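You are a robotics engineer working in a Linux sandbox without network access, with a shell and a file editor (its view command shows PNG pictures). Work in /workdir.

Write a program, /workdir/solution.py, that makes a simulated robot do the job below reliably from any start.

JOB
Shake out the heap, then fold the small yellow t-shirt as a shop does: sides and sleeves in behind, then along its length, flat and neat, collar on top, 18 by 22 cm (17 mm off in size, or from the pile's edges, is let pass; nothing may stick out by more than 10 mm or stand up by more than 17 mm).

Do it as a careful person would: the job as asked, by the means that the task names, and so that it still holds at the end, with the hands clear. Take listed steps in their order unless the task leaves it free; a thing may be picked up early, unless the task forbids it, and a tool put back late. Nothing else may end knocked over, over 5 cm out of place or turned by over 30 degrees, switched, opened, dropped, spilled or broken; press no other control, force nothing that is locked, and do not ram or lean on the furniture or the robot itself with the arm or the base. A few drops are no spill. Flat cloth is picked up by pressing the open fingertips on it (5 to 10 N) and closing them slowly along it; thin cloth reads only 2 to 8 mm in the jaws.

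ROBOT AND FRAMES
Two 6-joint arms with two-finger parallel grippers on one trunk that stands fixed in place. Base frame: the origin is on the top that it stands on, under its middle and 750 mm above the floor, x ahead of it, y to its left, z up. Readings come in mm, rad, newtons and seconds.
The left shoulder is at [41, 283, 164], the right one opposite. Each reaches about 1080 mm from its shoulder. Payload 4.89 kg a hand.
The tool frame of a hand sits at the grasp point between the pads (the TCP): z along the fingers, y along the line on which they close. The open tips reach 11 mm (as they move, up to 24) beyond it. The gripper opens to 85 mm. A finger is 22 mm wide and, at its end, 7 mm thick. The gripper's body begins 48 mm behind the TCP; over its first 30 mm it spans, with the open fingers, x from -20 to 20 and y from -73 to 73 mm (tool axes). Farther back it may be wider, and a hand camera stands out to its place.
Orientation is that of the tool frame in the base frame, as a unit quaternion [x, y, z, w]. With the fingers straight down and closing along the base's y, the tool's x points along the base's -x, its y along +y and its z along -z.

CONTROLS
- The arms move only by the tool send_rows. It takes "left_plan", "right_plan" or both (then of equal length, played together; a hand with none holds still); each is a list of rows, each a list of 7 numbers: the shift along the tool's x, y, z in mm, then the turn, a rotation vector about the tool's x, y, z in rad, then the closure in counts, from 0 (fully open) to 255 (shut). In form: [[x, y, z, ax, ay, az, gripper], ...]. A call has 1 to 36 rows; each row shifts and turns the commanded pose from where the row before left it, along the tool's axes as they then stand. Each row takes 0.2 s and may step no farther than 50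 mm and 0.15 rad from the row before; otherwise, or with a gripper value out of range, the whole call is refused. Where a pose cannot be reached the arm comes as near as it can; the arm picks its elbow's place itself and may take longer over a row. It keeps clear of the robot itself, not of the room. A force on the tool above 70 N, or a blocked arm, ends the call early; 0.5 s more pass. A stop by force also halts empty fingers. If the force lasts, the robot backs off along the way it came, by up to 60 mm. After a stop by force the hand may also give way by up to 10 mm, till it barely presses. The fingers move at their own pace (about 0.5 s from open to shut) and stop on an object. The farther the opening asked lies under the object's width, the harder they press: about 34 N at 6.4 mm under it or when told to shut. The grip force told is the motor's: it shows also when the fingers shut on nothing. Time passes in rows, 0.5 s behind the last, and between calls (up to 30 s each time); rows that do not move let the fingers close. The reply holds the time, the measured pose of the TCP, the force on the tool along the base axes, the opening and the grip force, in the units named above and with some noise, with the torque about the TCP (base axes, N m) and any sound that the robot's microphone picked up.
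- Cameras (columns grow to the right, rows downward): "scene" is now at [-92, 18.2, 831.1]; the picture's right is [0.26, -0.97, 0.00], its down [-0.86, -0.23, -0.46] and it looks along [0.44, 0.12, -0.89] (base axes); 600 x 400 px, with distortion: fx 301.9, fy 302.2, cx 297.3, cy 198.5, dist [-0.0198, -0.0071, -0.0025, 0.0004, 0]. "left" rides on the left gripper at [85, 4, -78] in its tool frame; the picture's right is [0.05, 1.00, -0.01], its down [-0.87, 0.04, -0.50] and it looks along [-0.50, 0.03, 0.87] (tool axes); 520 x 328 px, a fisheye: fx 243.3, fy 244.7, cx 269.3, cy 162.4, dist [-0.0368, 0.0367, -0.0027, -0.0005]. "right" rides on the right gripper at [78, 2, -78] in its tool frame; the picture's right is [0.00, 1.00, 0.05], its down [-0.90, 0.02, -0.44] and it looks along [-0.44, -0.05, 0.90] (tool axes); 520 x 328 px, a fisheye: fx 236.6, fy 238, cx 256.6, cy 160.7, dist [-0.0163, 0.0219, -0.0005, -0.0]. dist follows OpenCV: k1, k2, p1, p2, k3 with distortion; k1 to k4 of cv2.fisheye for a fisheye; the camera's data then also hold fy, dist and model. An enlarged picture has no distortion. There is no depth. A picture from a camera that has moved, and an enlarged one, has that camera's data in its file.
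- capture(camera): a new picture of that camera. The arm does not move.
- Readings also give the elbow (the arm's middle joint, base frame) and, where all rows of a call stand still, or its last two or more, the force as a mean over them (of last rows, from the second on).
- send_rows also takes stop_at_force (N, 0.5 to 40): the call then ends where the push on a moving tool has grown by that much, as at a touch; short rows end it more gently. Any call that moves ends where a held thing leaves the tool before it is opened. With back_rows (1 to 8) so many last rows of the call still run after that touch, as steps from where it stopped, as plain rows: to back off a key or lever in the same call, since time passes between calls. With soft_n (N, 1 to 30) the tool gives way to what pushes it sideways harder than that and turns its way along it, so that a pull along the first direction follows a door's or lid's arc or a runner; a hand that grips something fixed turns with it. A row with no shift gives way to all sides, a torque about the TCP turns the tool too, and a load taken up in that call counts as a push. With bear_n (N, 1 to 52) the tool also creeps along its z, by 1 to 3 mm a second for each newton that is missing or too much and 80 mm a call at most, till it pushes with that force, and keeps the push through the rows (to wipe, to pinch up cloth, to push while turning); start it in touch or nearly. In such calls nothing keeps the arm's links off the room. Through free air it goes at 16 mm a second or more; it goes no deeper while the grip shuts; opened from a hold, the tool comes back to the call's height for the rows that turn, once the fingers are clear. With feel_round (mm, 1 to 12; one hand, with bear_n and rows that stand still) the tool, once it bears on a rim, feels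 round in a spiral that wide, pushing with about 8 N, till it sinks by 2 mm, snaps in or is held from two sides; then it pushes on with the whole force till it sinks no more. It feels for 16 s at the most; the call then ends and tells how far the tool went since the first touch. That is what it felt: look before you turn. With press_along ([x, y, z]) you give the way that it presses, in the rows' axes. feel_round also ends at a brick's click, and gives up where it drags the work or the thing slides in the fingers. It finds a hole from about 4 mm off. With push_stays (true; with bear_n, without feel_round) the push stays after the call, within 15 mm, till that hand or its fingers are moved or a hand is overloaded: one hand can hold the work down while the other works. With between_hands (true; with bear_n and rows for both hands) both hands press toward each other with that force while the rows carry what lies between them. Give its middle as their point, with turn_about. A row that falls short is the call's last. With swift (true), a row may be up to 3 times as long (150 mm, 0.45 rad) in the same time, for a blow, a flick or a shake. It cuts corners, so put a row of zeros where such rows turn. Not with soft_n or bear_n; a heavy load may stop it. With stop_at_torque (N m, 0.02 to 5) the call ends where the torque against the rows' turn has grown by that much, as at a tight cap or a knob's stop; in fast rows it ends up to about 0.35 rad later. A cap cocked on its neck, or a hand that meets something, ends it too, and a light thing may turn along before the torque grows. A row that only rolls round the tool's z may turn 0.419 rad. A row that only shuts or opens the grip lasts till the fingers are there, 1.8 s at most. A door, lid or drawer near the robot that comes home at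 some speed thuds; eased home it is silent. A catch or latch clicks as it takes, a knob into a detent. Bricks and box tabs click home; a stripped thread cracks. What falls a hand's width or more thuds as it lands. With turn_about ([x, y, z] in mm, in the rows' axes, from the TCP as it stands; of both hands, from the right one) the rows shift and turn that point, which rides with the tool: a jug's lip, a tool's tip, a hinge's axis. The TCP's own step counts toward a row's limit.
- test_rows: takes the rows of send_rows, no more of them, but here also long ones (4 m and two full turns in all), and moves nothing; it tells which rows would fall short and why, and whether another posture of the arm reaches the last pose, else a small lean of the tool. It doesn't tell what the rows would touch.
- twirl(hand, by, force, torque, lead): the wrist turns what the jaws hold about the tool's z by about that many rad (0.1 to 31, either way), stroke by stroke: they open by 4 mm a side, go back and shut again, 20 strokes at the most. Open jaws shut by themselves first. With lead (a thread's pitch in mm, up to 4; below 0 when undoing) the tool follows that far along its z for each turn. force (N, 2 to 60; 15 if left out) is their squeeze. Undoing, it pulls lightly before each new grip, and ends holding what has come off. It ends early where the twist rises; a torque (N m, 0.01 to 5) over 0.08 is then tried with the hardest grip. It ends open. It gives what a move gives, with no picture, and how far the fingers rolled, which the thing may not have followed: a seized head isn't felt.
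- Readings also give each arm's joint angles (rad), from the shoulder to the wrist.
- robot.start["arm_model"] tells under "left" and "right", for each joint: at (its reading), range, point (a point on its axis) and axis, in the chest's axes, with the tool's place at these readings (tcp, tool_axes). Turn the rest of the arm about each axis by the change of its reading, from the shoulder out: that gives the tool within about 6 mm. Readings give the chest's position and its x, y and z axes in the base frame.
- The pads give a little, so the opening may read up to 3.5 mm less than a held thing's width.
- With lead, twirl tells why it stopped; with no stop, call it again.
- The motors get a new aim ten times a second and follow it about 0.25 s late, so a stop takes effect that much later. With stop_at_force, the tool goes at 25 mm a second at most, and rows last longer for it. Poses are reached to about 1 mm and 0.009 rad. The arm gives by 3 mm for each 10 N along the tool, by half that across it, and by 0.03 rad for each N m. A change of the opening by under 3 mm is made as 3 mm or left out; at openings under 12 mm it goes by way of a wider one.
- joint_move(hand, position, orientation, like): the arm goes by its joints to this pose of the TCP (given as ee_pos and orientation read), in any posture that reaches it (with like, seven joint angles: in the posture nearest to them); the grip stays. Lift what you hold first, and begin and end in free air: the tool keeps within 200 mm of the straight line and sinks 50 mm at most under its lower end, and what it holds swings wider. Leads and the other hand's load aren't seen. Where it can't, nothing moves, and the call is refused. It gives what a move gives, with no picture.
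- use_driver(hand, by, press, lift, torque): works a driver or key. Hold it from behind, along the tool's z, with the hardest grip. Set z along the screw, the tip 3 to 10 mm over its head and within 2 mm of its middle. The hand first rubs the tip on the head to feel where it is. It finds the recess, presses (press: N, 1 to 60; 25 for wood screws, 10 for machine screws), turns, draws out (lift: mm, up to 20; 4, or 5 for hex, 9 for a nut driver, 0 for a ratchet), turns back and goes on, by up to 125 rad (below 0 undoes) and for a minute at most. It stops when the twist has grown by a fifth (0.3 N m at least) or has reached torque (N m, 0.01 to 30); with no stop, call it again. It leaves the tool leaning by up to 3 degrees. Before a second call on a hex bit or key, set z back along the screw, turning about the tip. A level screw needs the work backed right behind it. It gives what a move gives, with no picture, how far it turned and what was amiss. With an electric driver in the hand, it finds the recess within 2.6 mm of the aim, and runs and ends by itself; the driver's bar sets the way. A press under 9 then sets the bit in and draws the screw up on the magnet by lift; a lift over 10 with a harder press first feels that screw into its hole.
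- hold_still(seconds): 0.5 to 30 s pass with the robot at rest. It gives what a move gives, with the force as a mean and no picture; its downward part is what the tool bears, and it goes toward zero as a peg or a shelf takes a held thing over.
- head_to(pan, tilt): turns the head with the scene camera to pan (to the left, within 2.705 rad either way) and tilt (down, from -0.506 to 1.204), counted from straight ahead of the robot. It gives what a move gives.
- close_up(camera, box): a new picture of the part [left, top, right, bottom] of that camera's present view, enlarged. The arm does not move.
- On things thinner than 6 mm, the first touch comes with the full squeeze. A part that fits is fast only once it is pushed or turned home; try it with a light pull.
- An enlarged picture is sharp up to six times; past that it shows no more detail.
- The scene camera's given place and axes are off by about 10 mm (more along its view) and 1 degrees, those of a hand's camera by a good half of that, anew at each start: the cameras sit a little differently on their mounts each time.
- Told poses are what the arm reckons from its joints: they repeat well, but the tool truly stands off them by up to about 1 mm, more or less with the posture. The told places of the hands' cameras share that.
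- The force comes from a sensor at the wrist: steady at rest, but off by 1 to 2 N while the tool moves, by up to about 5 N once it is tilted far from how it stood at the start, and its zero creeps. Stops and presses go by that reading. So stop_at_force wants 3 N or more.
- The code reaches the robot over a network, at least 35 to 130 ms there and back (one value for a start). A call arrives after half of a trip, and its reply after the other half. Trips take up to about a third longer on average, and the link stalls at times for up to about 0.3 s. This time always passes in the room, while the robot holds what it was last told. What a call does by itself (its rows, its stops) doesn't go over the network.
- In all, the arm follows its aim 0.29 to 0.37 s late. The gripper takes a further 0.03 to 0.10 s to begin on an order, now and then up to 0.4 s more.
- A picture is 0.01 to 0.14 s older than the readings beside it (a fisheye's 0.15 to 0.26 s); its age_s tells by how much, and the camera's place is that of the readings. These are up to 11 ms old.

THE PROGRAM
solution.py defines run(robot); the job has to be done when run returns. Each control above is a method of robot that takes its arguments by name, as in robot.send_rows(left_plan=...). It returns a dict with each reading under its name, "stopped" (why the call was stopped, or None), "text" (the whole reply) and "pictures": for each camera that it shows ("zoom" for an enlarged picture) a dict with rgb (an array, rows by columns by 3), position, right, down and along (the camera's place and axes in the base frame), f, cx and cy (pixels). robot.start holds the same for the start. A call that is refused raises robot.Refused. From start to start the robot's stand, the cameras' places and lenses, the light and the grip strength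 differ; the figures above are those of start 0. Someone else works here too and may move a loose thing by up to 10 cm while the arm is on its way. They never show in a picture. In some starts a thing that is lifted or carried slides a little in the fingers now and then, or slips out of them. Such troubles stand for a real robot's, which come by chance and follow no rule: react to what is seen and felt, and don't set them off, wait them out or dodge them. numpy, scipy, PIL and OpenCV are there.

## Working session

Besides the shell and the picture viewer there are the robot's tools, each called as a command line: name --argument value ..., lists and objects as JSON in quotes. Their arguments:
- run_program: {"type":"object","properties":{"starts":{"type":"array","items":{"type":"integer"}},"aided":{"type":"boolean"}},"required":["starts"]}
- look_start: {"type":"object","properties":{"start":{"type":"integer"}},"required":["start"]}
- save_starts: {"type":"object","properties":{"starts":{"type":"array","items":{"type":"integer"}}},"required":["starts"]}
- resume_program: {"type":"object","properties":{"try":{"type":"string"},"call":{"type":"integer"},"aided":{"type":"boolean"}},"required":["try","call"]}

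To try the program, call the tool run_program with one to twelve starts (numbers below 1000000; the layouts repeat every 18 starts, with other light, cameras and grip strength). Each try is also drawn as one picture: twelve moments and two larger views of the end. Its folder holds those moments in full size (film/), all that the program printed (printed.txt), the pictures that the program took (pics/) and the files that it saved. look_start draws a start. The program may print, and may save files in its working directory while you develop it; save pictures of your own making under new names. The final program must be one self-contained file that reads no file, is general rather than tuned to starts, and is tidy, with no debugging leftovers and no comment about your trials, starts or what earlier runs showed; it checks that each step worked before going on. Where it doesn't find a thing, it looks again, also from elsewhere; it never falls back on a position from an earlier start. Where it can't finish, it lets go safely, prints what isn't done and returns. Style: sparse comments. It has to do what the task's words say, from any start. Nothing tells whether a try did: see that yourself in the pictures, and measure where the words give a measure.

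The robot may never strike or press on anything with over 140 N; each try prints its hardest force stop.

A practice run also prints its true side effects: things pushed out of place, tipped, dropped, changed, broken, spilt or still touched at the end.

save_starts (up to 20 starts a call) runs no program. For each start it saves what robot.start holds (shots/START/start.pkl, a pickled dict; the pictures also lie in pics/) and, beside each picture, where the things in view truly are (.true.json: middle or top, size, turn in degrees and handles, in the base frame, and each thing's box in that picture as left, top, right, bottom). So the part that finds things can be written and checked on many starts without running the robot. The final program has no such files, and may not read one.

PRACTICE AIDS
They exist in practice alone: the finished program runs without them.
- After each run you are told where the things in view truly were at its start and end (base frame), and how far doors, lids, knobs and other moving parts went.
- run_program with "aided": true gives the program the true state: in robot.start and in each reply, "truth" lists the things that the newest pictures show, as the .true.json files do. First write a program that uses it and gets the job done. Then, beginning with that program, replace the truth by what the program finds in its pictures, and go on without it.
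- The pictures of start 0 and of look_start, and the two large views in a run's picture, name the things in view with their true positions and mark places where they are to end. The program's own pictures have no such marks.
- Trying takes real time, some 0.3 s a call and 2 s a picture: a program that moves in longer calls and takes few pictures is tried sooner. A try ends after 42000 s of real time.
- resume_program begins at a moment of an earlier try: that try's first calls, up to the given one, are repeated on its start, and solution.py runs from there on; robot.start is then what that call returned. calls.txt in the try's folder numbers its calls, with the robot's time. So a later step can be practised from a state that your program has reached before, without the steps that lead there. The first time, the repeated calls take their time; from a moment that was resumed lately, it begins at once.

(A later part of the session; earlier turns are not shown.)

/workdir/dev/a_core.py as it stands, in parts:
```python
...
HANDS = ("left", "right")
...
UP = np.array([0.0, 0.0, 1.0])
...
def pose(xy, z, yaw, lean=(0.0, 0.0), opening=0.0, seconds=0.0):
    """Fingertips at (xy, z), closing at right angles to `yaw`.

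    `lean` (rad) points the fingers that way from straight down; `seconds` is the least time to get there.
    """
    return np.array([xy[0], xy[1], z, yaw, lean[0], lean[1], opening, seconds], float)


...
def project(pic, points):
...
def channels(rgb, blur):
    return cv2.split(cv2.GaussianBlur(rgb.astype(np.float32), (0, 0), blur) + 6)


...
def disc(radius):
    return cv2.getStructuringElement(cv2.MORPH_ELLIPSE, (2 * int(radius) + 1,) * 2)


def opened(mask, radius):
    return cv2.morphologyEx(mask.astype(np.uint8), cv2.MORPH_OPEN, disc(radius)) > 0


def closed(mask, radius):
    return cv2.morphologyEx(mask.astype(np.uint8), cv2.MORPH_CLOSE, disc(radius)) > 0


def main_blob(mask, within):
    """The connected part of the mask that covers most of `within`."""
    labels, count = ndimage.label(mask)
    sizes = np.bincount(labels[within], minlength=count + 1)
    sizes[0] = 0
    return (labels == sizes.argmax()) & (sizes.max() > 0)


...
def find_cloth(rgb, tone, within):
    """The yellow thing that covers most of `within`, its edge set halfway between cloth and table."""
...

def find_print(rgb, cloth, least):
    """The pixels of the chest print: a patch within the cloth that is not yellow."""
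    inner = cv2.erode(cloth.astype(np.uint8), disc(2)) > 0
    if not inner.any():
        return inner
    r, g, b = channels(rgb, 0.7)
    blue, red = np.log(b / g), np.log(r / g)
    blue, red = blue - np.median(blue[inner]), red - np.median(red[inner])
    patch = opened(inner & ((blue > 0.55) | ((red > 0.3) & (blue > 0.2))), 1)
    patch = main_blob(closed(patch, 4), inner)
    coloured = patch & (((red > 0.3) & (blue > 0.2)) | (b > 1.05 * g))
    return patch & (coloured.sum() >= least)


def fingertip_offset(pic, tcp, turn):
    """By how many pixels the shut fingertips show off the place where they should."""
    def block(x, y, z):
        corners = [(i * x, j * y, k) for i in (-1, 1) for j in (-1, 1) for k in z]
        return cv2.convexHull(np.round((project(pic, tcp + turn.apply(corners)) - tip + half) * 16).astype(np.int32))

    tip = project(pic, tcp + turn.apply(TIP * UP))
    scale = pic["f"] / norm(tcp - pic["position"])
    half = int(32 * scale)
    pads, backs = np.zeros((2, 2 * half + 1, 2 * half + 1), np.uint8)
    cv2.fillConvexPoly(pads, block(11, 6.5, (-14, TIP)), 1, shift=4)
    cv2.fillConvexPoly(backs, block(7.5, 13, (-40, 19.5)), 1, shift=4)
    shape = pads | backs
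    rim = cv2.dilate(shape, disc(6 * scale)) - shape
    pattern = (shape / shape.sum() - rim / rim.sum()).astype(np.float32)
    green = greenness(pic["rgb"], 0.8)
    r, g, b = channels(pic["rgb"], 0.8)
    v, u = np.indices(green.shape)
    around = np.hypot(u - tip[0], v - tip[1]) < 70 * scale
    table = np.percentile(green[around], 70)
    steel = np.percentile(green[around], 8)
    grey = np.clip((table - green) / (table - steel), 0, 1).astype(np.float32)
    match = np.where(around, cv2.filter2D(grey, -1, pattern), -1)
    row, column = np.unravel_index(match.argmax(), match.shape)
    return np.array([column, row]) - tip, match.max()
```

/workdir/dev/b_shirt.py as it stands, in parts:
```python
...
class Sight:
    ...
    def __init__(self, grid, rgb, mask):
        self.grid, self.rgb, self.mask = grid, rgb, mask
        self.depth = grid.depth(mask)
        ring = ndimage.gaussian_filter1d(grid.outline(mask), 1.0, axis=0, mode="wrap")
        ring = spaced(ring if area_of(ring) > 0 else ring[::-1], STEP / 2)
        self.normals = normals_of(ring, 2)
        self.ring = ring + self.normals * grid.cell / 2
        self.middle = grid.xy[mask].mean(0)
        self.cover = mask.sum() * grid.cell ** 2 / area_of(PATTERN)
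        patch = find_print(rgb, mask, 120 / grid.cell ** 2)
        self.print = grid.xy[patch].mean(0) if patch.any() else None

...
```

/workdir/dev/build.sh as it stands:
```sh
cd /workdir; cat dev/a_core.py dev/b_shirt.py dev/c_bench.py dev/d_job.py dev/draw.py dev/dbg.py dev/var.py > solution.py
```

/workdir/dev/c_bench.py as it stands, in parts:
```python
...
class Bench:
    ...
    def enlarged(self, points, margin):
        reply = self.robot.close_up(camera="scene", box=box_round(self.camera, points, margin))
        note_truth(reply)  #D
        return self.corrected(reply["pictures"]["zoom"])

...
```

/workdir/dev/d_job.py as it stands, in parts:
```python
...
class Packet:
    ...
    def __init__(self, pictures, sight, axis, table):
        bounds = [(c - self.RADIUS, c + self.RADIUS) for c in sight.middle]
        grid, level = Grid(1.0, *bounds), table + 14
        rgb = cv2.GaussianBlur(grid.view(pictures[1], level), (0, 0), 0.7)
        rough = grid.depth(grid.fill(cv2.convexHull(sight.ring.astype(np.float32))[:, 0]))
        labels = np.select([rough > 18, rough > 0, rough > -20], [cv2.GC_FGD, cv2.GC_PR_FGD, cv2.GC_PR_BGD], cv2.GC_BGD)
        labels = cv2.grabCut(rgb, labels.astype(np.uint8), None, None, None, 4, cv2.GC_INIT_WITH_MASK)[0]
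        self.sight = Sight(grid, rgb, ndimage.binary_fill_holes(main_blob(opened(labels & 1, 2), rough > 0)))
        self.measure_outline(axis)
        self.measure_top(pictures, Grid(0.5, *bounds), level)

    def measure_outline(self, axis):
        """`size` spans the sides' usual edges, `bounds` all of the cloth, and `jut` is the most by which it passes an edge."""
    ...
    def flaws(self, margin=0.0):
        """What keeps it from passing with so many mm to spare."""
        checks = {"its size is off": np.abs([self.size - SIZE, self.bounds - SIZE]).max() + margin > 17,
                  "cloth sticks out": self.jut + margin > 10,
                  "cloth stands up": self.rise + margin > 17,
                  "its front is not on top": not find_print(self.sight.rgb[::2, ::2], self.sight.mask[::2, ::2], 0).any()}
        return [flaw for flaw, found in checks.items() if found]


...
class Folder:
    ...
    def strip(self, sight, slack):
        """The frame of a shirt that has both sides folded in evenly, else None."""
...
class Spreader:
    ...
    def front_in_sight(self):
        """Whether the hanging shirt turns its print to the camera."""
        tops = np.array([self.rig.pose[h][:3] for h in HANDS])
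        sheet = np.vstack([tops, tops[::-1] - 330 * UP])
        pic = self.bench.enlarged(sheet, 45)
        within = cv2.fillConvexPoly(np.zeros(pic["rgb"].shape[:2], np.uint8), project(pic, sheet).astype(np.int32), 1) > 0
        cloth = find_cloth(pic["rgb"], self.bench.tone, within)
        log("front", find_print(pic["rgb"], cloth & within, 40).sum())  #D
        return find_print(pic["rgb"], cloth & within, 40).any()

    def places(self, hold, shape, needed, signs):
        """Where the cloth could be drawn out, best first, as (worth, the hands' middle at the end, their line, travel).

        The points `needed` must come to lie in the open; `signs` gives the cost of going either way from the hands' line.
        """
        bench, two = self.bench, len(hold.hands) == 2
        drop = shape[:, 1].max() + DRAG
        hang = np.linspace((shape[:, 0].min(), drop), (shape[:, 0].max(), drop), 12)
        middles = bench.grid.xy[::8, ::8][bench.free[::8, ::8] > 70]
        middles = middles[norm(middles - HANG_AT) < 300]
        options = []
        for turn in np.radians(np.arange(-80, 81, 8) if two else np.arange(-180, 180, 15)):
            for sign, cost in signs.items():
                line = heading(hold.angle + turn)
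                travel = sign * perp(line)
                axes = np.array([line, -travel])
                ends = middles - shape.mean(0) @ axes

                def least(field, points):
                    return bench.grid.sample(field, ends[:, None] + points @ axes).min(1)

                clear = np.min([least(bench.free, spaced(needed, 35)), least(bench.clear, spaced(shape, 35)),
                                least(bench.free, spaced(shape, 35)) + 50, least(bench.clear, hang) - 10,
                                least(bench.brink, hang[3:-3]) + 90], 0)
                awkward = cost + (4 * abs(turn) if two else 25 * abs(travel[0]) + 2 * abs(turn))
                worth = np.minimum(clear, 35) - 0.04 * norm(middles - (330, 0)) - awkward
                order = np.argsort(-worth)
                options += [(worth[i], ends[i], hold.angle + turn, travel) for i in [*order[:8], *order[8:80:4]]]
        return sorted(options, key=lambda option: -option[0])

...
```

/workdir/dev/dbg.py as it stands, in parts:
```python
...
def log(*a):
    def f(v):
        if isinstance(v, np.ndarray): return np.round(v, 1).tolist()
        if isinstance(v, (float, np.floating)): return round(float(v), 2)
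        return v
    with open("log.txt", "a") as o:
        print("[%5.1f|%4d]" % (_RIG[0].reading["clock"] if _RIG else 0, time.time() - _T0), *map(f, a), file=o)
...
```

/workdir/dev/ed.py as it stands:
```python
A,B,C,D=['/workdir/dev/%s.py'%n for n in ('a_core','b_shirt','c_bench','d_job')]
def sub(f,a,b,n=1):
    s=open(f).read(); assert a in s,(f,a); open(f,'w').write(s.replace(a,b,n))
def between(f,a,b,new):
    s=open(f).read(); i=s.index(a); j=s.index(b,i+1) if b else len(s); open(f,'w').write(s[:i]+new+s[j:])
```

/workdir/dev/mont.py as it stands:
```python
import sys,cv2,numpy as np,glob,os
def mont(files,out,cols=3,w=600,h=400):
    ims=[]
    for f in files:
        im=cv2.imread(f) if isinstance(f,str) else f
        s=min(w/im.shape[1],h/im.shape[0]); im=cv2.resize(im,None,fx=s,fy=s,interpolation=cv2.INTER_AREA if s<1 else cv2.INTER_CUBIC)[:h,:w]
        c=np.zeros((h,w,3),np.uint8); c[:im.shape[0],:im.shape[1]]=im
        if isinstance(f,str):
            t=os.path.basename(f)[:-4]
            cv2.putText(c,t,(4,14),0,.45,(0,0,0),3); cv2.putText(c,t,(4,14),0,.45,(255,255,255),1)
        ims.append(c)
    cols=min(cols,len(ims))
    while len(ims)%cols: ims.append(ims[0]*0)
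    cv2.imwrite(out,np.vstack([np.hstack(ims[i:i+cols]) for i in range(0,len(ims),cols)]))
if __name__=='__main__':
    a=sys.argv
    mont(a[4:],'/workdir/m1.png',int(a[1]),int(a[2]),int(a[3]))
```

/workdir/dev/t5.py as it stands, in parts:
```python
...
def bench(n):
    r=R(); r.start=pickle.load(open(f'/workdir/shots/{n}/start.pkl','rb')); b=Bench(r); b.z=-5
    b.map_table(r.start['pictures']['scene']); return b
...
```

View /workdir/m1.png

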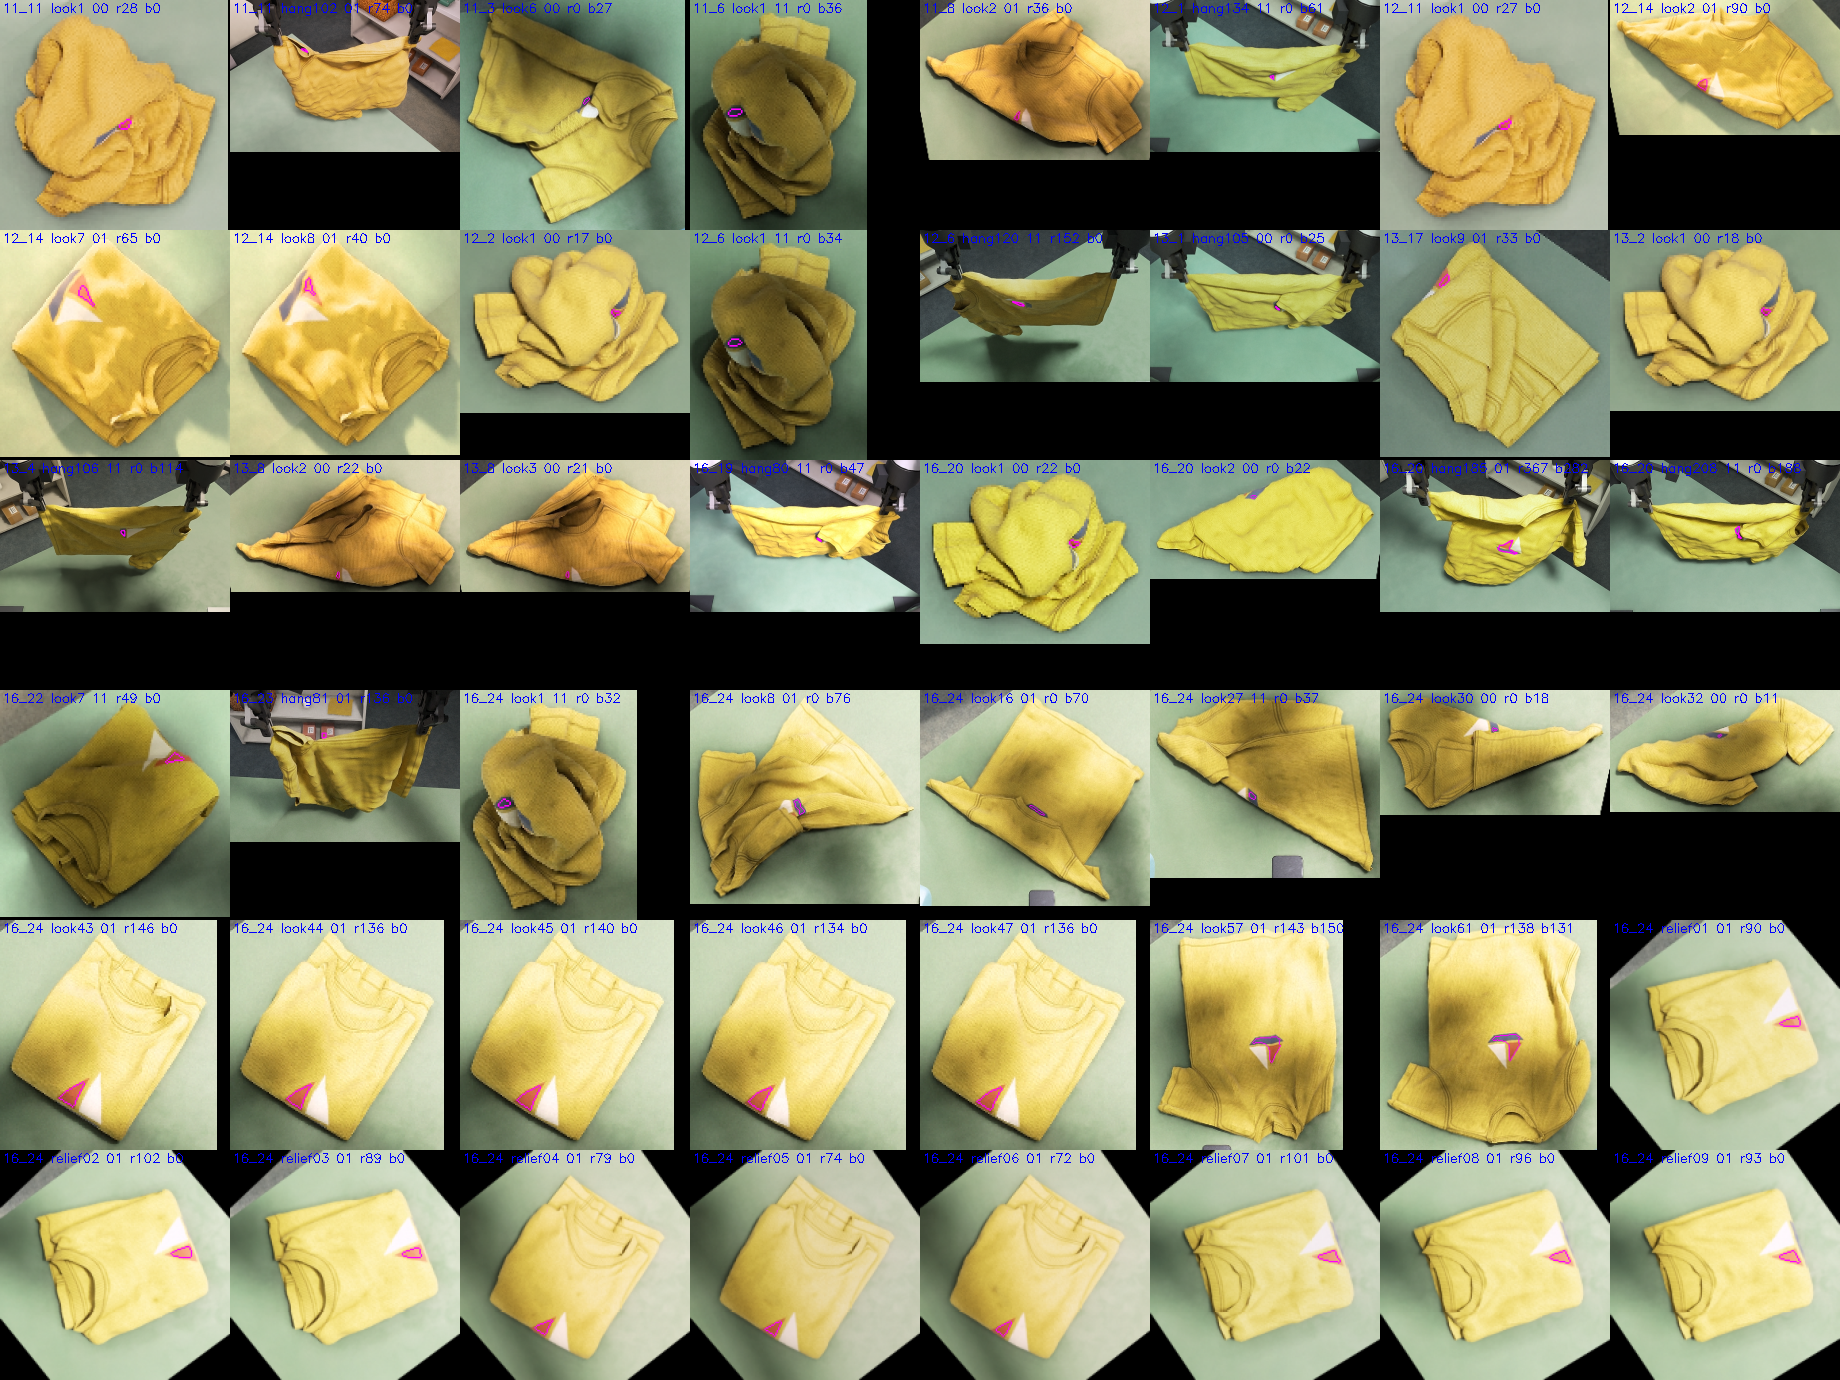

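```bash
cd /workdir && mkdir -p dev/old/v16 && cp dev/[a-d]_*.py dev/old/v16/ && cat > /tmp/e.py <<'E'
exec(open('/workdir/dev/ed.py').read())
between(A,'def find_print(','def fingertip_offset','''def find_print(rgb, cloth, least):
    """The red and the blue pixels of the chest print, if there are at least so many."""
    inner = cv2.erode(cloth.astype(np.uint8), disc(2)) > 0
    if not inner.any():
        return inner
    r, g, b = channels(rgb, 0.7)
    bluer, redder = (ratio - np.median(ratio[inner]) for ratio in (np.log(b / g), np.log(r / g)))
    coloured = (redder + np.minimum(bluer, 0) > 0.22) | (b > np.maximum(1.04 * g, r))
    patch = main_blob(closed(opened(inner & coloured, 1), 6), inner)
    return patch & (patch.sum() >= least)


''')
between(D,'        tops = np.array([self.rig.pose[h][:3] for h in HANDS])','    def places(','''        left, right = (self.rig.pose[h][:3] for h in HANDS)

        def sheet(inset, below):
            return np.array([left + share * (right - left) - down * UP
                             for share, down in ((inset, below), (1 - inset, below), (1 - inset, 330), (inset, 330))])

        pic = self.bench.enlarged(sheet(0, 0), 45)
        whole, middle = (cv2.fillConvexPoly(np.zeros(pic["rgb"].shape[:2], np.uint8), project(pic, corners).astype(np.int32), 1) > 0
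                         for corners in (sheet(0, 0), sheet(0.2, 35)))
        log("front", find_print(pic["rgb"], find_cloth(pic["rgb"], self.bench.tone, whole) & middle, 0).sum())  #D
        return find_print(pic["rgb"], find_cloth(pic["rgb"], self.bench.tone, whole) & middle, 25).any()

''')
sub(B,'120 / grid.cell ** 2','80 / grid.cell ** 2')
sub(D,'''        self.measure_outline(axis)
''','''        self.face_up = sight.print is not None or self.sight.print is not None
        self.measure_outline(axis)
''')
sub(D,'not find_print(self.sight.rgb[::2, ::2], self.sight.mask[::2, ::2], 0).any()','not self.face_up')
E
python /tmp/e.py && sh dev/build.sh && python dev/sm.py 016 0 24 25 35 | cut -c1-220 | head -230
```

```text
24 snap:0,side:1,pat:0,redo:False |1tip w3.9/35.9 |2corner,yoke,1 w3.5/4.7 F0 |3corner,shoulder,1 w2.3/3.9 |4corner,neck,1 w4.3/8.2 !the left hand holds no cloth ["stoppe |5tip w3.5/37.4 |6ends w3.1/3.5 |7corner,yoke,1 w
25 snap:0,side:1,pat:1,redo:True |1tip w3.2/36.4 |2corner,cuff,-1 w2.2/4.0 F0 |3corner,yoke,1 w3.6/4.0 F0 |4corner,shoulder,1 w2.5/3.2 F964 |5hem,yoke,1 w3.2/3.6 F0 L-1,True |6fold0.8 w2.5/2.9 |7fold0.0 w2.2/3.2 |8tip w3
35 snap:0,side:1,pat:0,redo:False |1tip w36.9/4.9 |2ends w4.2/4.6 |3corner,neck,1 w1.9/5.3 |4cuff,neck,-1 w3.0/3.4 F0 |5corner,yoke,1 w3.0/4.2 F979 |6hem,yoke,1 w3.0/3.4 F0 L-1,True |7fold0.7 w2.3/3.0 |8fold0.2 w3.0/2.7 
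```

```bash
cd /workdir && python dev/sm.py 016 0 | sed 's/\["stoppe//g' | cut -c1-2500; cat dev/sm.py
```

```text
18 snap:0,side:1,pat:1,redo:True |1tip w3.3/35.9 |2ends w6.3/7.8 |3corner,yoke,1 w8.1/3.7 F0 |4corner,neck,1 w4.8/4.8 F0 |5corner,shoulder,1 w3.3/4.1 F0 |6hem,yoke,1 w4.1/4.4 F1652 L1,True |7fold0.4 w2.2/2.2 |8fold0.3 w7.0/3.7 |9tip w4.1/36.3 |10ends w4.4/4.4 |11corner,yoke,1 w3.7/4.1 F673 |12hem,yoke,1 w3.7/3.7 F0 L-1,True |13fold0.7 w3.0/2.2 |14fold0.4 w6.7/6.3 [503.9|4157] 
19 snap:0,side:1,pat:0,redo:True |1tip w4.9/36.4 |2ends w3.8/3.5 |3corner,yoke,1 w3.1/3.5 F145 |4hem,yoke,1 w2.8/3.1 F0 L-1,True |5fold0.7 w2.4/2.8 |6fold0.5 w0.0/3.8 !the left hand holds no cloth [] |7fold0.4 w2.1/4.9 |8tip w36.4/5.2 |9tip w36.4/3.8 |10ends w3.5/3.8 !stopped in row 8 (left hand): the for |11ends w4.9/2.8 |12corner,yoke,1 w3.1/4.5 F982 |13hem,yoke,1 w3.5/3.1 F0 L-1,True |14fold0.7 w2.4/3.1 |15fold0.0 w7.3/3.5 [459.1|3956] 
20 snap:0,side:1,pat:0,redo:False |1tip w36.4/3.6 |2ends w3.2/3.2 |3corner,yoke,1 w4.3/3.6 F463 |4hem,yoke,1 w4.0/2.5 F0 L-1,True |5cuff,neck,-1 w2.5/4.3 F1672 |6hem,yoke,1 w3.2/3.6 F0 L-1,True |7cuff,neck,-1 astray 168.0 w3.2/3.2 F0 |8corner,yoke,1 w3.6/3.6 F404 |9hem,yoke,1 w3.6/3.6 F0 L-1,True |10fold0.7 w2.5/2.9 |11fold0.6 w2.9/3.6 [295.5|2872] 
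21 snap:0,side:1,pat:0,redo:False |1tip w4.8/36.4 |2ends w3.2/7.2 |3corner,yoke,1 w3.6/5.2 F0 |4corner,shoulder,1 w3.6/2.4 F0 |5hem,yoke,1 w4.0/3.2 F1384 L1,True |6fold0.4 w2.4/3.2 |7fold0.5 w2.4/2.4 [223.9|2201] 
22 snap:0,side:1,pat:0,redo:False |1tip w36.0/2.3 |2ends w4.0/2.3 |3corner,yoke,1 w4.3/4.0 F1878 |4hem,yoke,1 w5.2/6.5 F0 L-1,True |5fold0.7 w3.2/2.3 |6fold0.4 w6.8/3.6 [233.4|1957] 
23 snap:0,side:1,pat:1,redo:True |1tip w4.0/36.4 |2ends w2.8/4.8 |3corner,cuff,1 w4.0/2.4 F0 |4hem,yoke,1 w2.4/3.6 F0 L-1,True |5fold0.7 w2.0/2.4 |6fold0.4 w3.6/7.2 |7tip w6.4/36.4 |8tip w3.6/36.4 |9ends w3.2/3.6 |10corner,cuff,1 w3.2/4.8 F1120 |11hem,yoke,1 w3.2/3.2 F0 L-1,True |12fold0.7 w4.0/2.0 |13fold0.4 w2.8/3.6 [497.8|4214] 
24 snap:0,side:1,pat:0,redo:False |1tip w3.9/35.9 |2corner,yoke,1 w3.5/4.7 F0 |3corner,shoulder,1 w2.3/3.9 |4corner,neck,1 w4.3/8.2 !the left hand holds no cloth  |5tip w3.5/37.4 |6ends w3.1/3.5 |7corner,yoke,1 w3.9/3.5 F0 |8ends w4.3/3.1 |9corner,neck,1 w3.9/3.5 F0 |10corner,yoke,1 w7.4/3.1 F0 |11ends w3.1/4.3 |12ends w3.5/3.9 |13ends w6.6/2.3 |14tip w36.7/6.6 |15ends w3.1/3.9 |16corner,cuff,1 w3.1/3.5 F1203 |17hem,yoke,1 w3.9/3.1 F0 L-1,True |18fold0.7 w3.1/2.3 |19fold0.4 w8.6/2.3 |20tip w35.9/8.6 |21tip w35.9/3.9 |22ends w2.7/5.9 |23corner,yoke,1 w3.5/5.9 F0 |24ends w3.1/5.1 |25corner,shoulder,1 w3.9/6.6 F0 |26ends w3.5/7.0 !the right hand holds no cloth ["stopp |27tip w35.1/3.9 |28ends w5.5/3.9 !stopped in row 12 (left hand): the he |29tip w35.1/2.7 |30tip w35.1/7.0 |31corner,cuff,-1 w3.5/2.7 F0 |32corner,yoke,1 w5.5/6.6 F0 |33hem,yoke,1 w3.5/3.5 F0 L1,False |34corner,shoulder,1 w3.1/3.1 F0 |35hem,yoke,1 w4.3/3.9 F410 L1,True |36fold0.4 w2.3/2.3 |37fold0.7 w1.6/3.9 !the left hand holds no cloth [] |38fold0.7 w2.7/3.5 |39tip w35.9/5.5 |40tip w3.9/36.7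 |41ends w6.6/8.2 |42corner,yoke,1 w3.9/4.7 F0 |43ends w4.3/3.1 |44corner,shoulder,1 w2.3/3.5 F0 |45hem,yoke,1 w3.1/3.9 F0 L1,False |46corner,yoke,1 w6.6/3.5 F0 |47hem,yoke,1 w4.3/4.3 F1276 L1,True |48cuff,neck,-1 w5.1/2.0 F0 |49corner,shoulder,1 w3.1/3.9 F0 |50hem,yoke,1 w4.3/4.3 F0 L-1,True |51corner,yoke,1 w3.1/3.9 F0 |52cuff,neck,-1 w3.1/2.3 F0 |53corner,shoulder,1 w6.2/3.1 F0 |54hem,yoke,1 w4.7/4.7 F691 L1,True |55fold0.7 w3.1/2.7 |56fold0.5 w4.7/3.1 [1511.9|12456
25 snap:0,side:1,pat:1,redo:True |1tip w3.2/36.4 |2corner,cuff,-1 w2.2/4.0 F0 |3corner,yoke,1 w3.6/4.0 F0 |4corner,shoulder,1 w2.5/3.2 F964 |5hem,yoke,1 w3.2/3.6 F0 L-1,True |6fold0.8 w2.5/2.9 |7fold0.0 w2.2/3.2 |8tip w3.6/36.0 |9ends w2.5/4.7 |10corner,yoke,1 w3.2/4.3 F0 |11corner,shoulder,1 w2.9/2.9 F1091 |12hem,yoke,1 w3.2/3.6 F0 L-1,True |13cuff,neck,-1 w1.4/3.6 !the left hand holds no cloth [] |14cuff,neck,-1 w0.7/3.2 !the left hand holds no cloth [] |15cuff,neck,-1 w1.1/4.7 !the left hand holds no cloth [] |16cuff,neck,-1 w1.1/3.2 !the left hand holds no cloth [] |17cuff,neck,-1 w2.2/4.7 F1907 |18corner,yoke,1 w3.6/2.5 F1211 |19hem,yoke,1 w3.6/3.6 F0 L-1,True |20cuff,neck,-1 w4.7/3.2 F1372 |21corner,shoulder,1 w3.2/2.9 F870 |22hem,yoke,1 w4.0/3.6 F0 L-1,True |23cuff,neck,-1 w2.9/3.6 F1630 |24hem,yoke,1 w4.3/8.6 F0 L-1,True |25corner,yoke,1 w3.6/3.6 F980 |26cuff,neck,-1 w3.2/3.2 F0 |27hem,yoke,1 w6.8/4.3 F0 L-1,True |28fold0.8 w2.2/3.2 |29fold0.0 w2.5/4.0 [817.8|8230] 
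28 snap:0,side:1,pat:1,redo:False |1tip w4.0/36.4 |2corner,yoke,1 w2.8/2.8 |3corner,corner,-1 w2.4/3.6 F0 |4hem,yoke,1 w3.6/2.8 F0 L-1,True |5cuff,neck,-1 w2.8/2.8 F0 |6hem,yoke,1 w3.2/4.0 F0 L-1,True |7fold0.7 w2.4/3.2 |8fold0.0 w0.0/4.4 !the left hand holds no cloth [] |9fold0.0 w6.0/3.6 [285.3|2588] 
31 snap:0,side:1,pat:1,redo:False |1tip w36.9/4.4 |2ends w3.9/4.4 |3corner,yoke,1 w4.7/4.7 F0 |4corner,shoulder,1 w3.1/3.1 F867 |5hem,yoke,1 w3.9/4.4 F0 L-1,True |6fold0.8 w3.6/2.3 |7fold0.3 w2.3/2.3 [255.6|2199] 
32 snap:0,side:1,pat:0,redo:True |1tip w35.8/3.2 |2ends w4.5/4.5 |3ends w3.8/3.2 |4corner,yoke,1 w3.8/3.2 F1253 |5hem,yoke,1 w3.2/3.5 F0 L-1,True |6fold0.7 w2.6/2.9 |7fold0.3 w7.0/8.0 |8tip w36.5/5.8 |9tip w36.5/3.8 |10tip w36.5/2.6 |11ends w1.9/5.1 |12corner,shoulder,1 w2.9/3.5 F783 |13hem,yoke,1 w3.2/3.2 F0 L-1,True |14fold0.7 w2.6/2.6 |15fold0.3 w3.2/5.1 [460.5|4157] 
35 snap:0,side:1,pat:0,redo:False |1tip w36.9/4.9 |2ends w4.2/4.6 |3corner,neck,1 w1.9/5.3 |4cuff,neck,-1 w3.0/3.4 F0 |5corner,yoke,1 w3.0/4.2 F979 |6hem,yoke,1 w3.0/3.4 F0 L-1,True |7fold0.7 w2.3/3.0 |8fold0.2 w3.0/2.7 |9tip w4.6/36.1 |10ends w3.4/6.5 |11ends w4.2/4.9 |12ends w4.9/5.3 |13ends w5.7/7.6 |14ends w3.0/7.2 |15ends w3.0/6.8 |16ends w3.0/5.3 |17ends w3.4/4.9 |18corner,cuff,-1 w2.3/6.1 F763 |19corner,yoke,1 w3.4/5.7 F0 |20corner,shoulder,1 w3.0/3.4 F718 |21hem,yoke,1 w3.4/3.4 F0 L-1,True |22fold0.8 w4.2/3.0 |23fold0.3 w5.3/2.7 [703.6|7435] 
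import sys,glob,re
sys.path.insert(0,'/workdir/dev')
from mont import mont
import cv2,numpy as np
run=sys.argv[1]; W=int(sys.argv[2]) if len(sys.argv)>2 else 175
only=sys.argv[3:] 
rows=[]
for d in sorted(glob.glob(f'/workdir/runs/{run}_start*'),key=lambda d:int(d.split('start')[-1])):
    n=d.split('start')[-1]
    if only and n not in only: continue
    out=[]
    for l in open(d+'/log.txt'):
        t=l[l.find(']')+2:].strip()
        if t.startswith('variant'): out.append(re.sub("[{}' ]|variant|'snap': 1,","",t))
        elif t.startswith('ACT'): out.append('\n   '*0+'|'+re.sub(r"[(' )]",'',t[4:].split('[')[0]))
        elif t.startswith('pinched'): out.append('w'+'/'.join(re.findall(r' w([\d.]+)',t)))
        elif t.startswith('SETBACK'): out.append('!'+t[8:45])
        elif t.startswith('astray') and float(t.split()[1])>100: out.append(t)
        elif t.startswith('front'): out.append('F'+t.split()[1])
        elif t.startswith('last lay'): out.append('L'+','.join(t.split()[2:4]))
        elif 'Error' in l: out.append(l.strip())
    print(n,' '.join(out),l[:13])
    ims=[cv2.imread(f) for f in sorted(glob.glob(d+'/v*.jpg'))]
    for i,im in enumerate(ims): cv2.putText(im,f'{n}:{i+1}',(8,45),0,1.5,(255,255,255),3)
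    rows.append(ims[1:])
if W:
    cols=1920//W; flat=[]
    for r in rows: flat+=r+[r[0]*0]*(-len(r)%cols)
    mont(flat,'/workdir/m1.png',cols,W,W)
```

```bash
cd /workdir && for d in runs/016_*; do echo $d; grep -E "\] (half|errors|look 1|PACKET|strip)" $d/log.txt | cut -c1-330 | grep -E "errors|look 1|PACKET"; done
```

```text
runs/016_start18
[163.2|1855] look 1 0.81 100.98
[163.2|1855] errors [2.7, 1.4, 2.0, 2.9, 6.9]
[241.8|2470] PACKET 181x213 (185x219) jut 5 rise 15
[262.9|2555] PACKET 181x212 (186x218) jut 5 rise 13
[284.4|2632] PACKET 182x212 (185x219) jut 5 rise 14
[388.2|3456] look 1 0.81 120.96
[388.2|3456] errors [5.5, 5.9, 5.5, 3.3, 3.2]
[467.4|4009] PACKET 177x221 (182x226) jut 3 rise 16
[486.1|4084] PACKET 176x218 (183x225) jut 5 rise 14
[503.9|4157] PACKET 178x219 (184x223) jut 4 rise 13
runs/016_start19
[114.7|1273] look 1 0.8 144.39
[114.7|1273] errors [5.5, 2.5, 2.0, 3.8, 1.7]
[180.3|1898] PACKET 182x213 (191x222) jut 8 rise 12
[202.7|1999] PACKET 183x214 (190x221) jut 6 rise 12
[224.4|2110] PACKET 183x214 (190x222) jut 5 rise 11
[370.6|3375] look 1 0.82 143.16
[370.6|3375] errors [9.1, 4.0, 1.0, 3.8, 3.5]
[424.1|3815] PACKET 173x213 (178x222) jut 5 rise 17
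[440.8|3874] PACKET 170x209 (176x218) jut 6 rise 14
[459.1|3956] PACKET 170x212 (175x222) jut 6 rise 13
runs/016_start20
[115.3|1105] look 1 0.73 339.82
[115.3|1105] errors [5.5, 4.4, 17.5, 11.2, 6.9]
[168.2|1727] look 1 0.77 133.76
[168.2|1727] errors [1.8, 5.8, 3.0, 6.7, 10.3]
[239.1|2448] look 1 0.8 130.99
[239.1|2448] errors [1.8, 0.9, 3.0, 5.4, 0.6]
[295.5|2872] PACKET 178x225 (184x232) jut 5 rise 8
runs/016_start21
[136.5|1550] look 1 0.79 127.97
[136.5|1550] errors [1.8, 0.2, 2.0, 2.1, 2.6]
[187.6|2037] PACKET 182x217 (185x220) jut 2 rise 15
[205.6|2108] PACKET 182x218 (186x221) jut 2 rise 14
[223.9|2201] PACKET 182x219 (186x223) jut 3 rise 13
runs/016_start22
[135.6|1258] look 1 0.84 128.32
[135.6|1258] errors [5.5, 6.7, 1.0, 1.7, 0.9]
[191.4|1787] PACKET 176x216 (183x221) jut 4 rise 13
[212.4|1874] PACKET 178x219 (184x225) jut 6 rise 13
[233.4|1957] PACKET 180x218 (184x225) jut 5 rise 13
runs/016_start23
[116.8|1264] look 1 0.78 145.99
[116.8|1264] errors [3.6, 2.3, 6.0, 9.2, 4.1]
[197.1|1988] PACKET 198x209 (202x220) jut 9 rise 23
[216.6|2051] PACKET 199x209 (202x221) jut 10 rise 16
[237.0|2172] PACKET 198x208 (202x223) jut 11 rise 20
[370.4|3323] look 1 0.83 105.33
[370.4|3323] errors [3.6, 7.4, 3.5, 2.9, 2.6]
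[451.0|3928] PACKET 184x218 (188x223) jut 4 rise 15
[473.1|4037] PACKET 183x219 (188x222) jut 3 rise 14
[497.8|4214] PACKET 184x221 (190x226) jut 5 rise 11
runs/016_start24
[440.6|4849] look 1 0.82 108.03
[440.6|4849] errors [9.1, 6.1, 1.0, 1.7, 4.0]
[494.1|5443] PACKET 188x212 (206x224) jut 11 rise 11
[515.8|5530] PACKET 188x212 (207x225) jut 11 rise 11
[536.3|5600] PACKET 188x214 (207x226) jut 12 rise 11
[926.2|9293] look 1 0.79 122.36
[926.2|9293] errors [1.8, 1.0, 5.5, 3.8, 2.7]
[990.2|9682] PACKET 182x221 (189x225) jut 5 rise 17
[1011.4|9744] PACKET 182x222 (189x226) jut 5 rise 17
[1034.8|9815] PACKET 183x223 (190x227) jut 5 rise 16
[1252.6|11126] look 1 0.78 111.68
[1252.6|11126] errors [2.7, 6.2, 5.5, 6.7, 1.7]
[1322.6|11506] look 1 0.81 138.76
[1322.6|11506] errors [3.6, 4.2, 1.0, 1.7, 8.7]
[1415.2|12093] look 1 0.82 151.56
[1415.2|12093] errors [4.5, 0.4, 3.0, 2.1, 1.8]
[1470.9|12359] PACKET 183x210 (187x218) jut 6 rise 13
[1491.4|12409] PACKET 184x209 (187x218) jut 6 rise 11
[1511.9|12456] PACKET 185x210 (188x218) jut 6 rise 9
runs/016_start25
[142.6|1546] look 1 0.83 112.71
[142.6|1546] errors [2.7, 3.9, 1.5, 3.8, 3.9]
[219.2|2206] PACKET 172x218 (175x225) jut 6 rise 11
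[239.8|2307] PACKET 173x218 (175x227) jut 7 rise 10
[258.0|2379] PACKET 172x218 (177x226) jut 7 rise 8
[380.1|3514] look 1 0.79 124.93
[380.1|3514] errors [2.7, 6.6, 12.0, 4.6, 8.3]
[506.9|4933] look 1 0.73 105.59
[506.9|4933] errors [3.6, 20.0, 17.0, 136.7, 12.7]
[580.5|5917] look 1 0.79 152.68
[580.5|5917] errors [3.6, 3.5, 16.0, 10.0, 1.1]
[630.1|6397] look 1 0.7 165.71
[630.1|6397] errors [7.3, 14.1, 10.5, 10.0, 13.0]
[700.1|7476] look 1 0.8 130.8
[700.1|7476] errors [1.8, 1.3, 6.0, 2.1, 0.6]
[778.0|8086] PACKET 179x215 (183x217) jut 3 rise 20
[798.9|8167] PACKET 179x215 (183x217) jut 3 rise 12
[817.8|8230] PACKET 176x213 (183x217) jut 4 rise 11
runs/016_start28
[118.1|1176] look 1 0.8 141.43
[118.1|1176] errors [2.7, 2.4, 16.0, 8.3, 8.3]
[173.2|1767] look 1 0.81 91.61
[173.2|1767] errors [4.5, 0.4, 6.5, 2.9, 1.5]
[265.7|2519] PACKET 176x219 (177x225) jut 4 rise 16
[285.3|2588] PACKET 176x218 (177x223) jut 4 rise 8
runs/016_start31
[137.6|1379] look 1 0.85 129.6
[137.6|1379] errors [5.5, 5.7, 1.5, 1.2, 1.1]
[217.0|2048] PACKET 175x223 (181x225) jut 3 rise 11
[237.8|2138] PACKET 176x223 (182x224) jut 3 rise 10
[255.6|2199] PACKET 176x223 (182x226) jut 3 rise 10
runs/016_start32
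[137.0|1718] look 1 0.83 110.88
[137.0|1718] errors [7.3, 3.6, 1.5, 0.8, 2.9]
[188.5|2128] PACKET 178x216 (182x219) jut 2 rise 14
[205.7|2198] PACKET 178x216 (182x219) jut 3 rise 10
[224.3|2272] PACKET 178x216 (182x220) jut 3 rise 11
[369.8|3564] look 1 0.83 109.15
[369.8|3564] errors [2.7, 4.5, 2.5, 3.8, 0.6]
[423.4|4004] PACKET 170x213 (173x217) jut 3 rise 12
[440.3|4065] PACKET 170x212 (173x217) jut 3 rise 10
[460.5|4157] PACKET 170x213 (173x218) jut 3 rise 9
runs/016_start35
[171.8|1943] look 1 0.84 123.28
[171.8|1943] errors [4.5, 7.1, 1.0, 5.0, 5.0]
[225.2|2422] PACKET 170x206 (173x216) jut 8 rise 11
[245.9|2510] PACKET 170x206 (174x214) jut 6 rise 12
[265.5|2578] PACKET 166x202 (172x214) jut 10 rise 13
[610.8|6696] look 1 0.84 89.66
[610.8|6696] errors [5.5, 6.0, 2.5, 2.9, 3.3]
[666.3|7301] PACKET 171x209 (174x217) jut 6 rise 12
[685.6|7377] PACKET 172x208 (176x217) jut 6 rise 10
[703.6|7435] PACKET 172x208 (175x217) jut 6 rise 10
```

```bash
cd /workdir && python dev/mont.py 5 380 380 runs/016_start20/v0{4,5,6,7}.jpg runs/016_start28/v0{4,5}.jpg runs/016_start25/v{12,13,19,20,22,23,24,25}.jpg runs/016_start24/v{47,48,50,51}.jpg runs/016_start23/v0{5,6}.jpg
```

```text
(no output)
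```

View /workdir/m1.png

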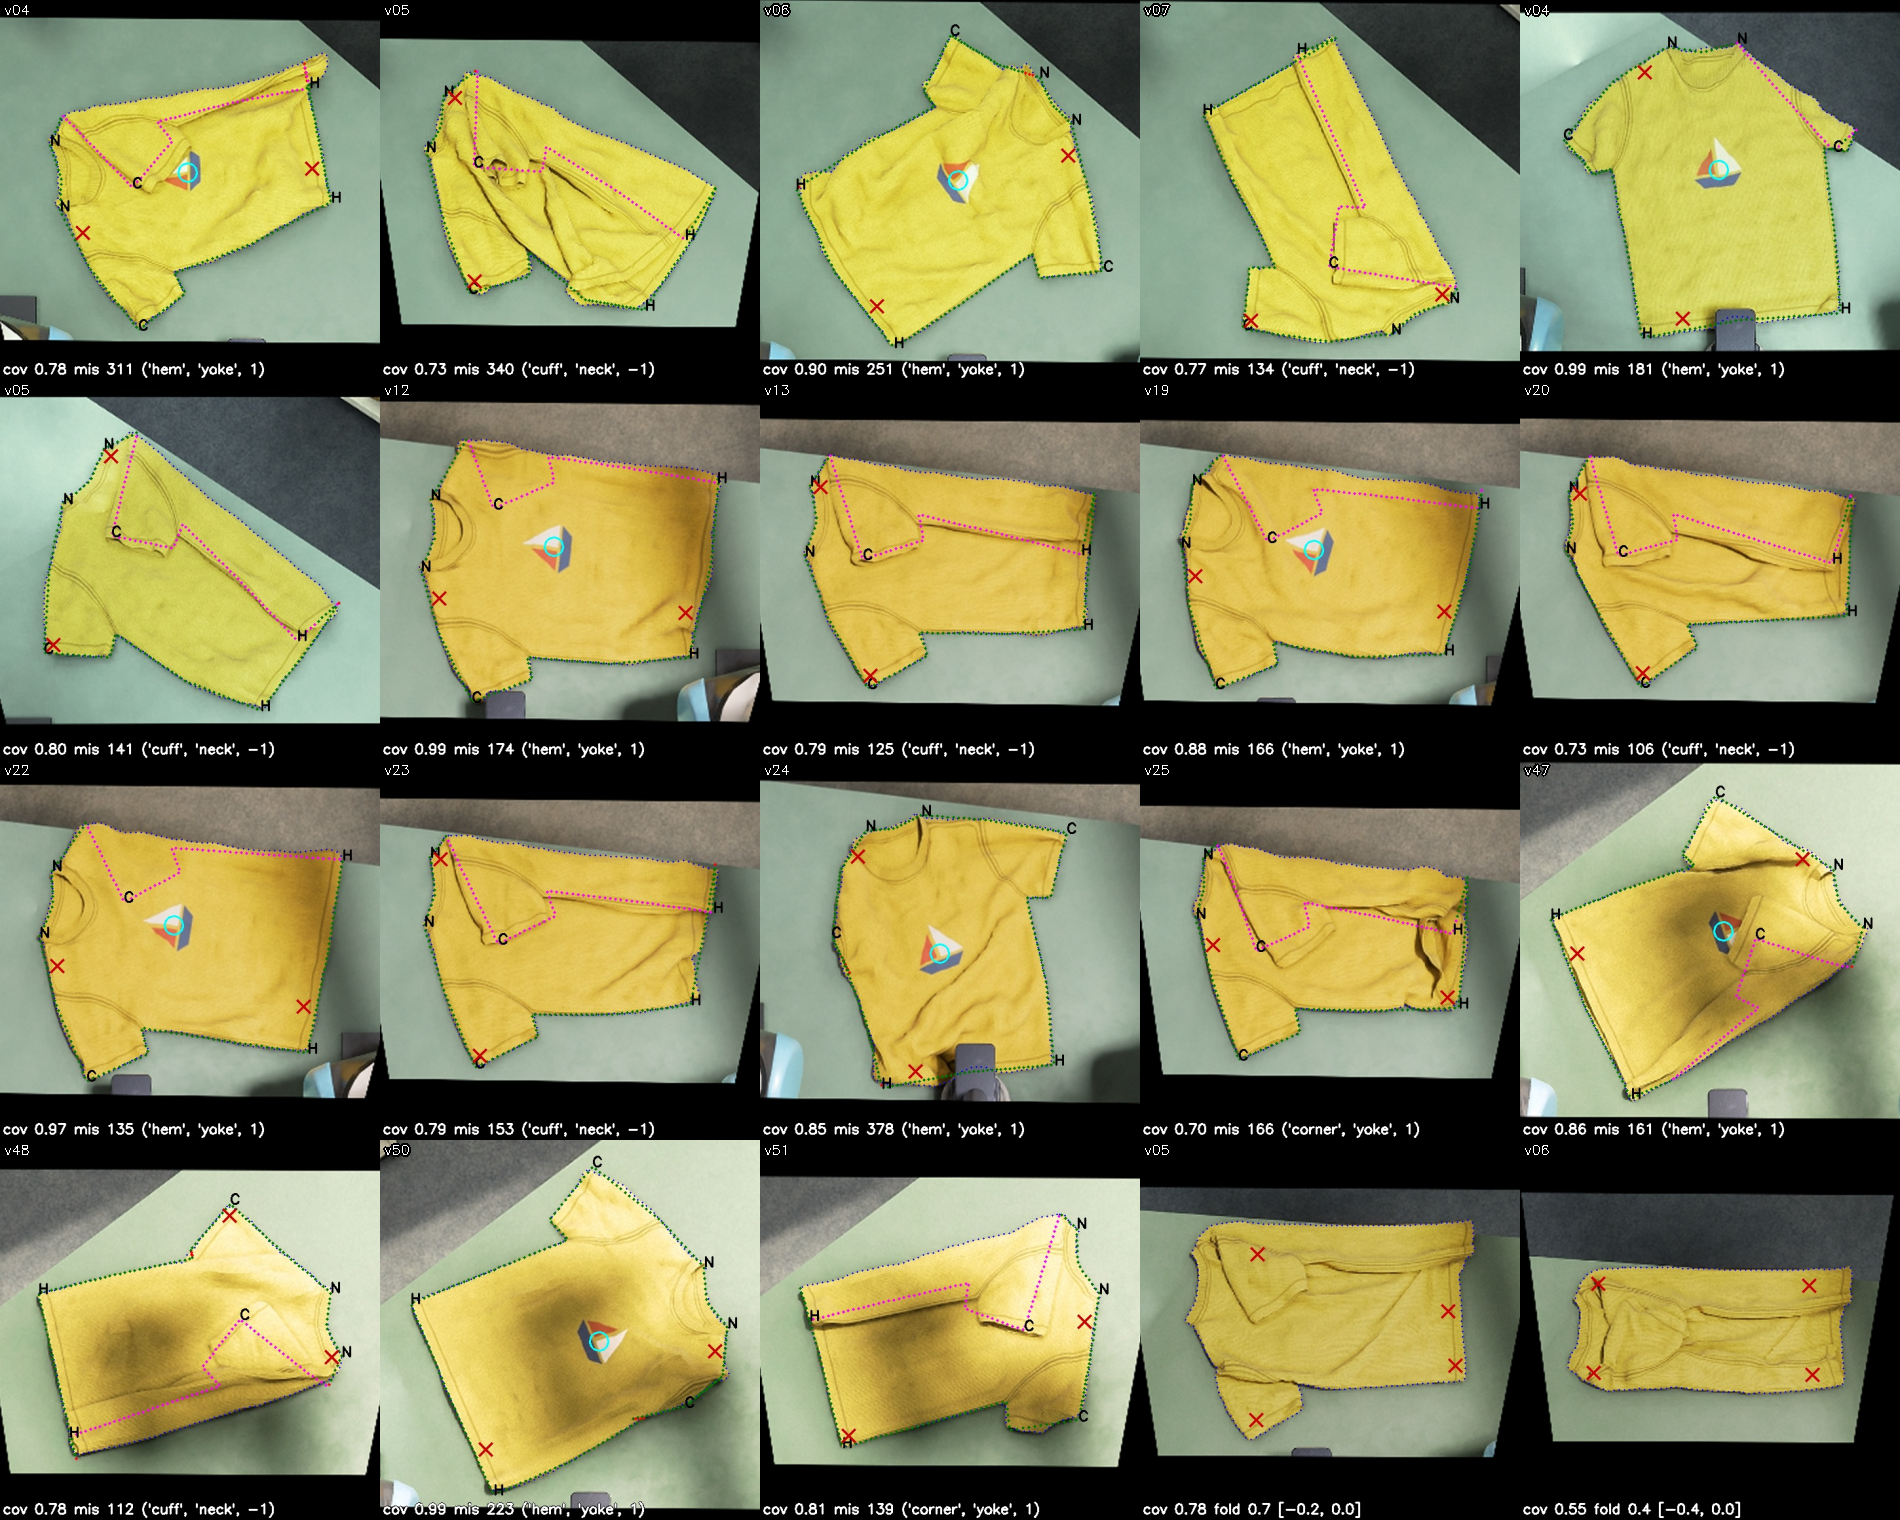

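```bash
cd /workdir && cat > /tmp/s.py <<'E'
import glob,re
R=[]
for d in sorted(glob.glob('runs/01[1236]_*')):
    L=[l[l.find(']')+2:].strip() for l in open(d+'/log.txt')]
    acts=[i for i,l in enumerate(L) if l.startswith('ACT')]
    for a,b in zip(acts,acts[1:]):
        if "'hem'" in L[a] and any(l.startswith('last lay') and 'True' in l for l in L[a:b]):
            lk=[l for l in L[:a] if l.startswith('look')][-1].split()
            try: R.append((float(lk[-1]),float(lk[-2]),'fold' in L[b],d[5:]))
            except Exception as e: pass
for r in sorted(R): print(r)
E
python /tmp/s.py | awk '{printf "%s  ", $0; if (NR%4==0) print ""}'
```

```text
(106.5, 0.91, True, '016_start20')  (111.55, 0.98, True, '016_start31')  (115.89, 0.91, True, '016_start32')  (117.78, 0.93, True, '016_start21')  
(120.89, 0.91, True, '016_start35')  (124.28, 0.96, True, '013_start2')  (126.26, 0.92, True, '016_start19')  (126.5, 0.95, True, '016_start32')  
(133.61, 0.99, True, '013_start17')  (134.54, 0.97, False, '016_start25')  (135.5, 0.98, True, '013_start7')  (135.68, 0.77, True, '013_start17')  
(149.35, 0.96, True, '013_start12')  (150.66, 1.05, True, '013_start0')  (152.37, 0.96, True, '016_start24')  (153.24, 0.82, True, '013_start3')  
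(154.03, 0.92, True, '016_start18')  (155.09, 0.89, True, '016_start19')  (157.05, 0.94, True, '016_start24')  (157.4, 0.88, True, '016_start22')  
(160.94, 0.86, False, '016_start24')  (163.44, 0.95, True, '013_start1')  (165.56, 0.88, False, '016_start25')  (173.16, 0.89, True, '013_start4')  
(173.78, 1.0, True, '016_start25')  (174.03, 0.99, False, '016_start25')  (176.96, 0.84, True, '013_start8')  (181.39, 0.99, False, '016_start28')  
(190.28, 0.96, True, '016_start25')  (208.77, 0.93, True, '016_start23')  (213.57, 0.98, True, '016_start35')  (222.98, 0.99, False, '016_start24')  
(227.41, 1.02, True, '016_start24')  (231.02, 0.98, True, '016_start28')  (247.81, 0.82, True, '016_start18')  (248.86, 1.01, True, '016_start23')  
(250.84, 0.9, False, '016_start20')  (261.93, 0.88, True, '013_start9')  (310.97, 0.78, False, '016_start20')  (326.41, 0.94, True, '013_start5')  
(378.09, 0.85, False, '016_start25')  
```

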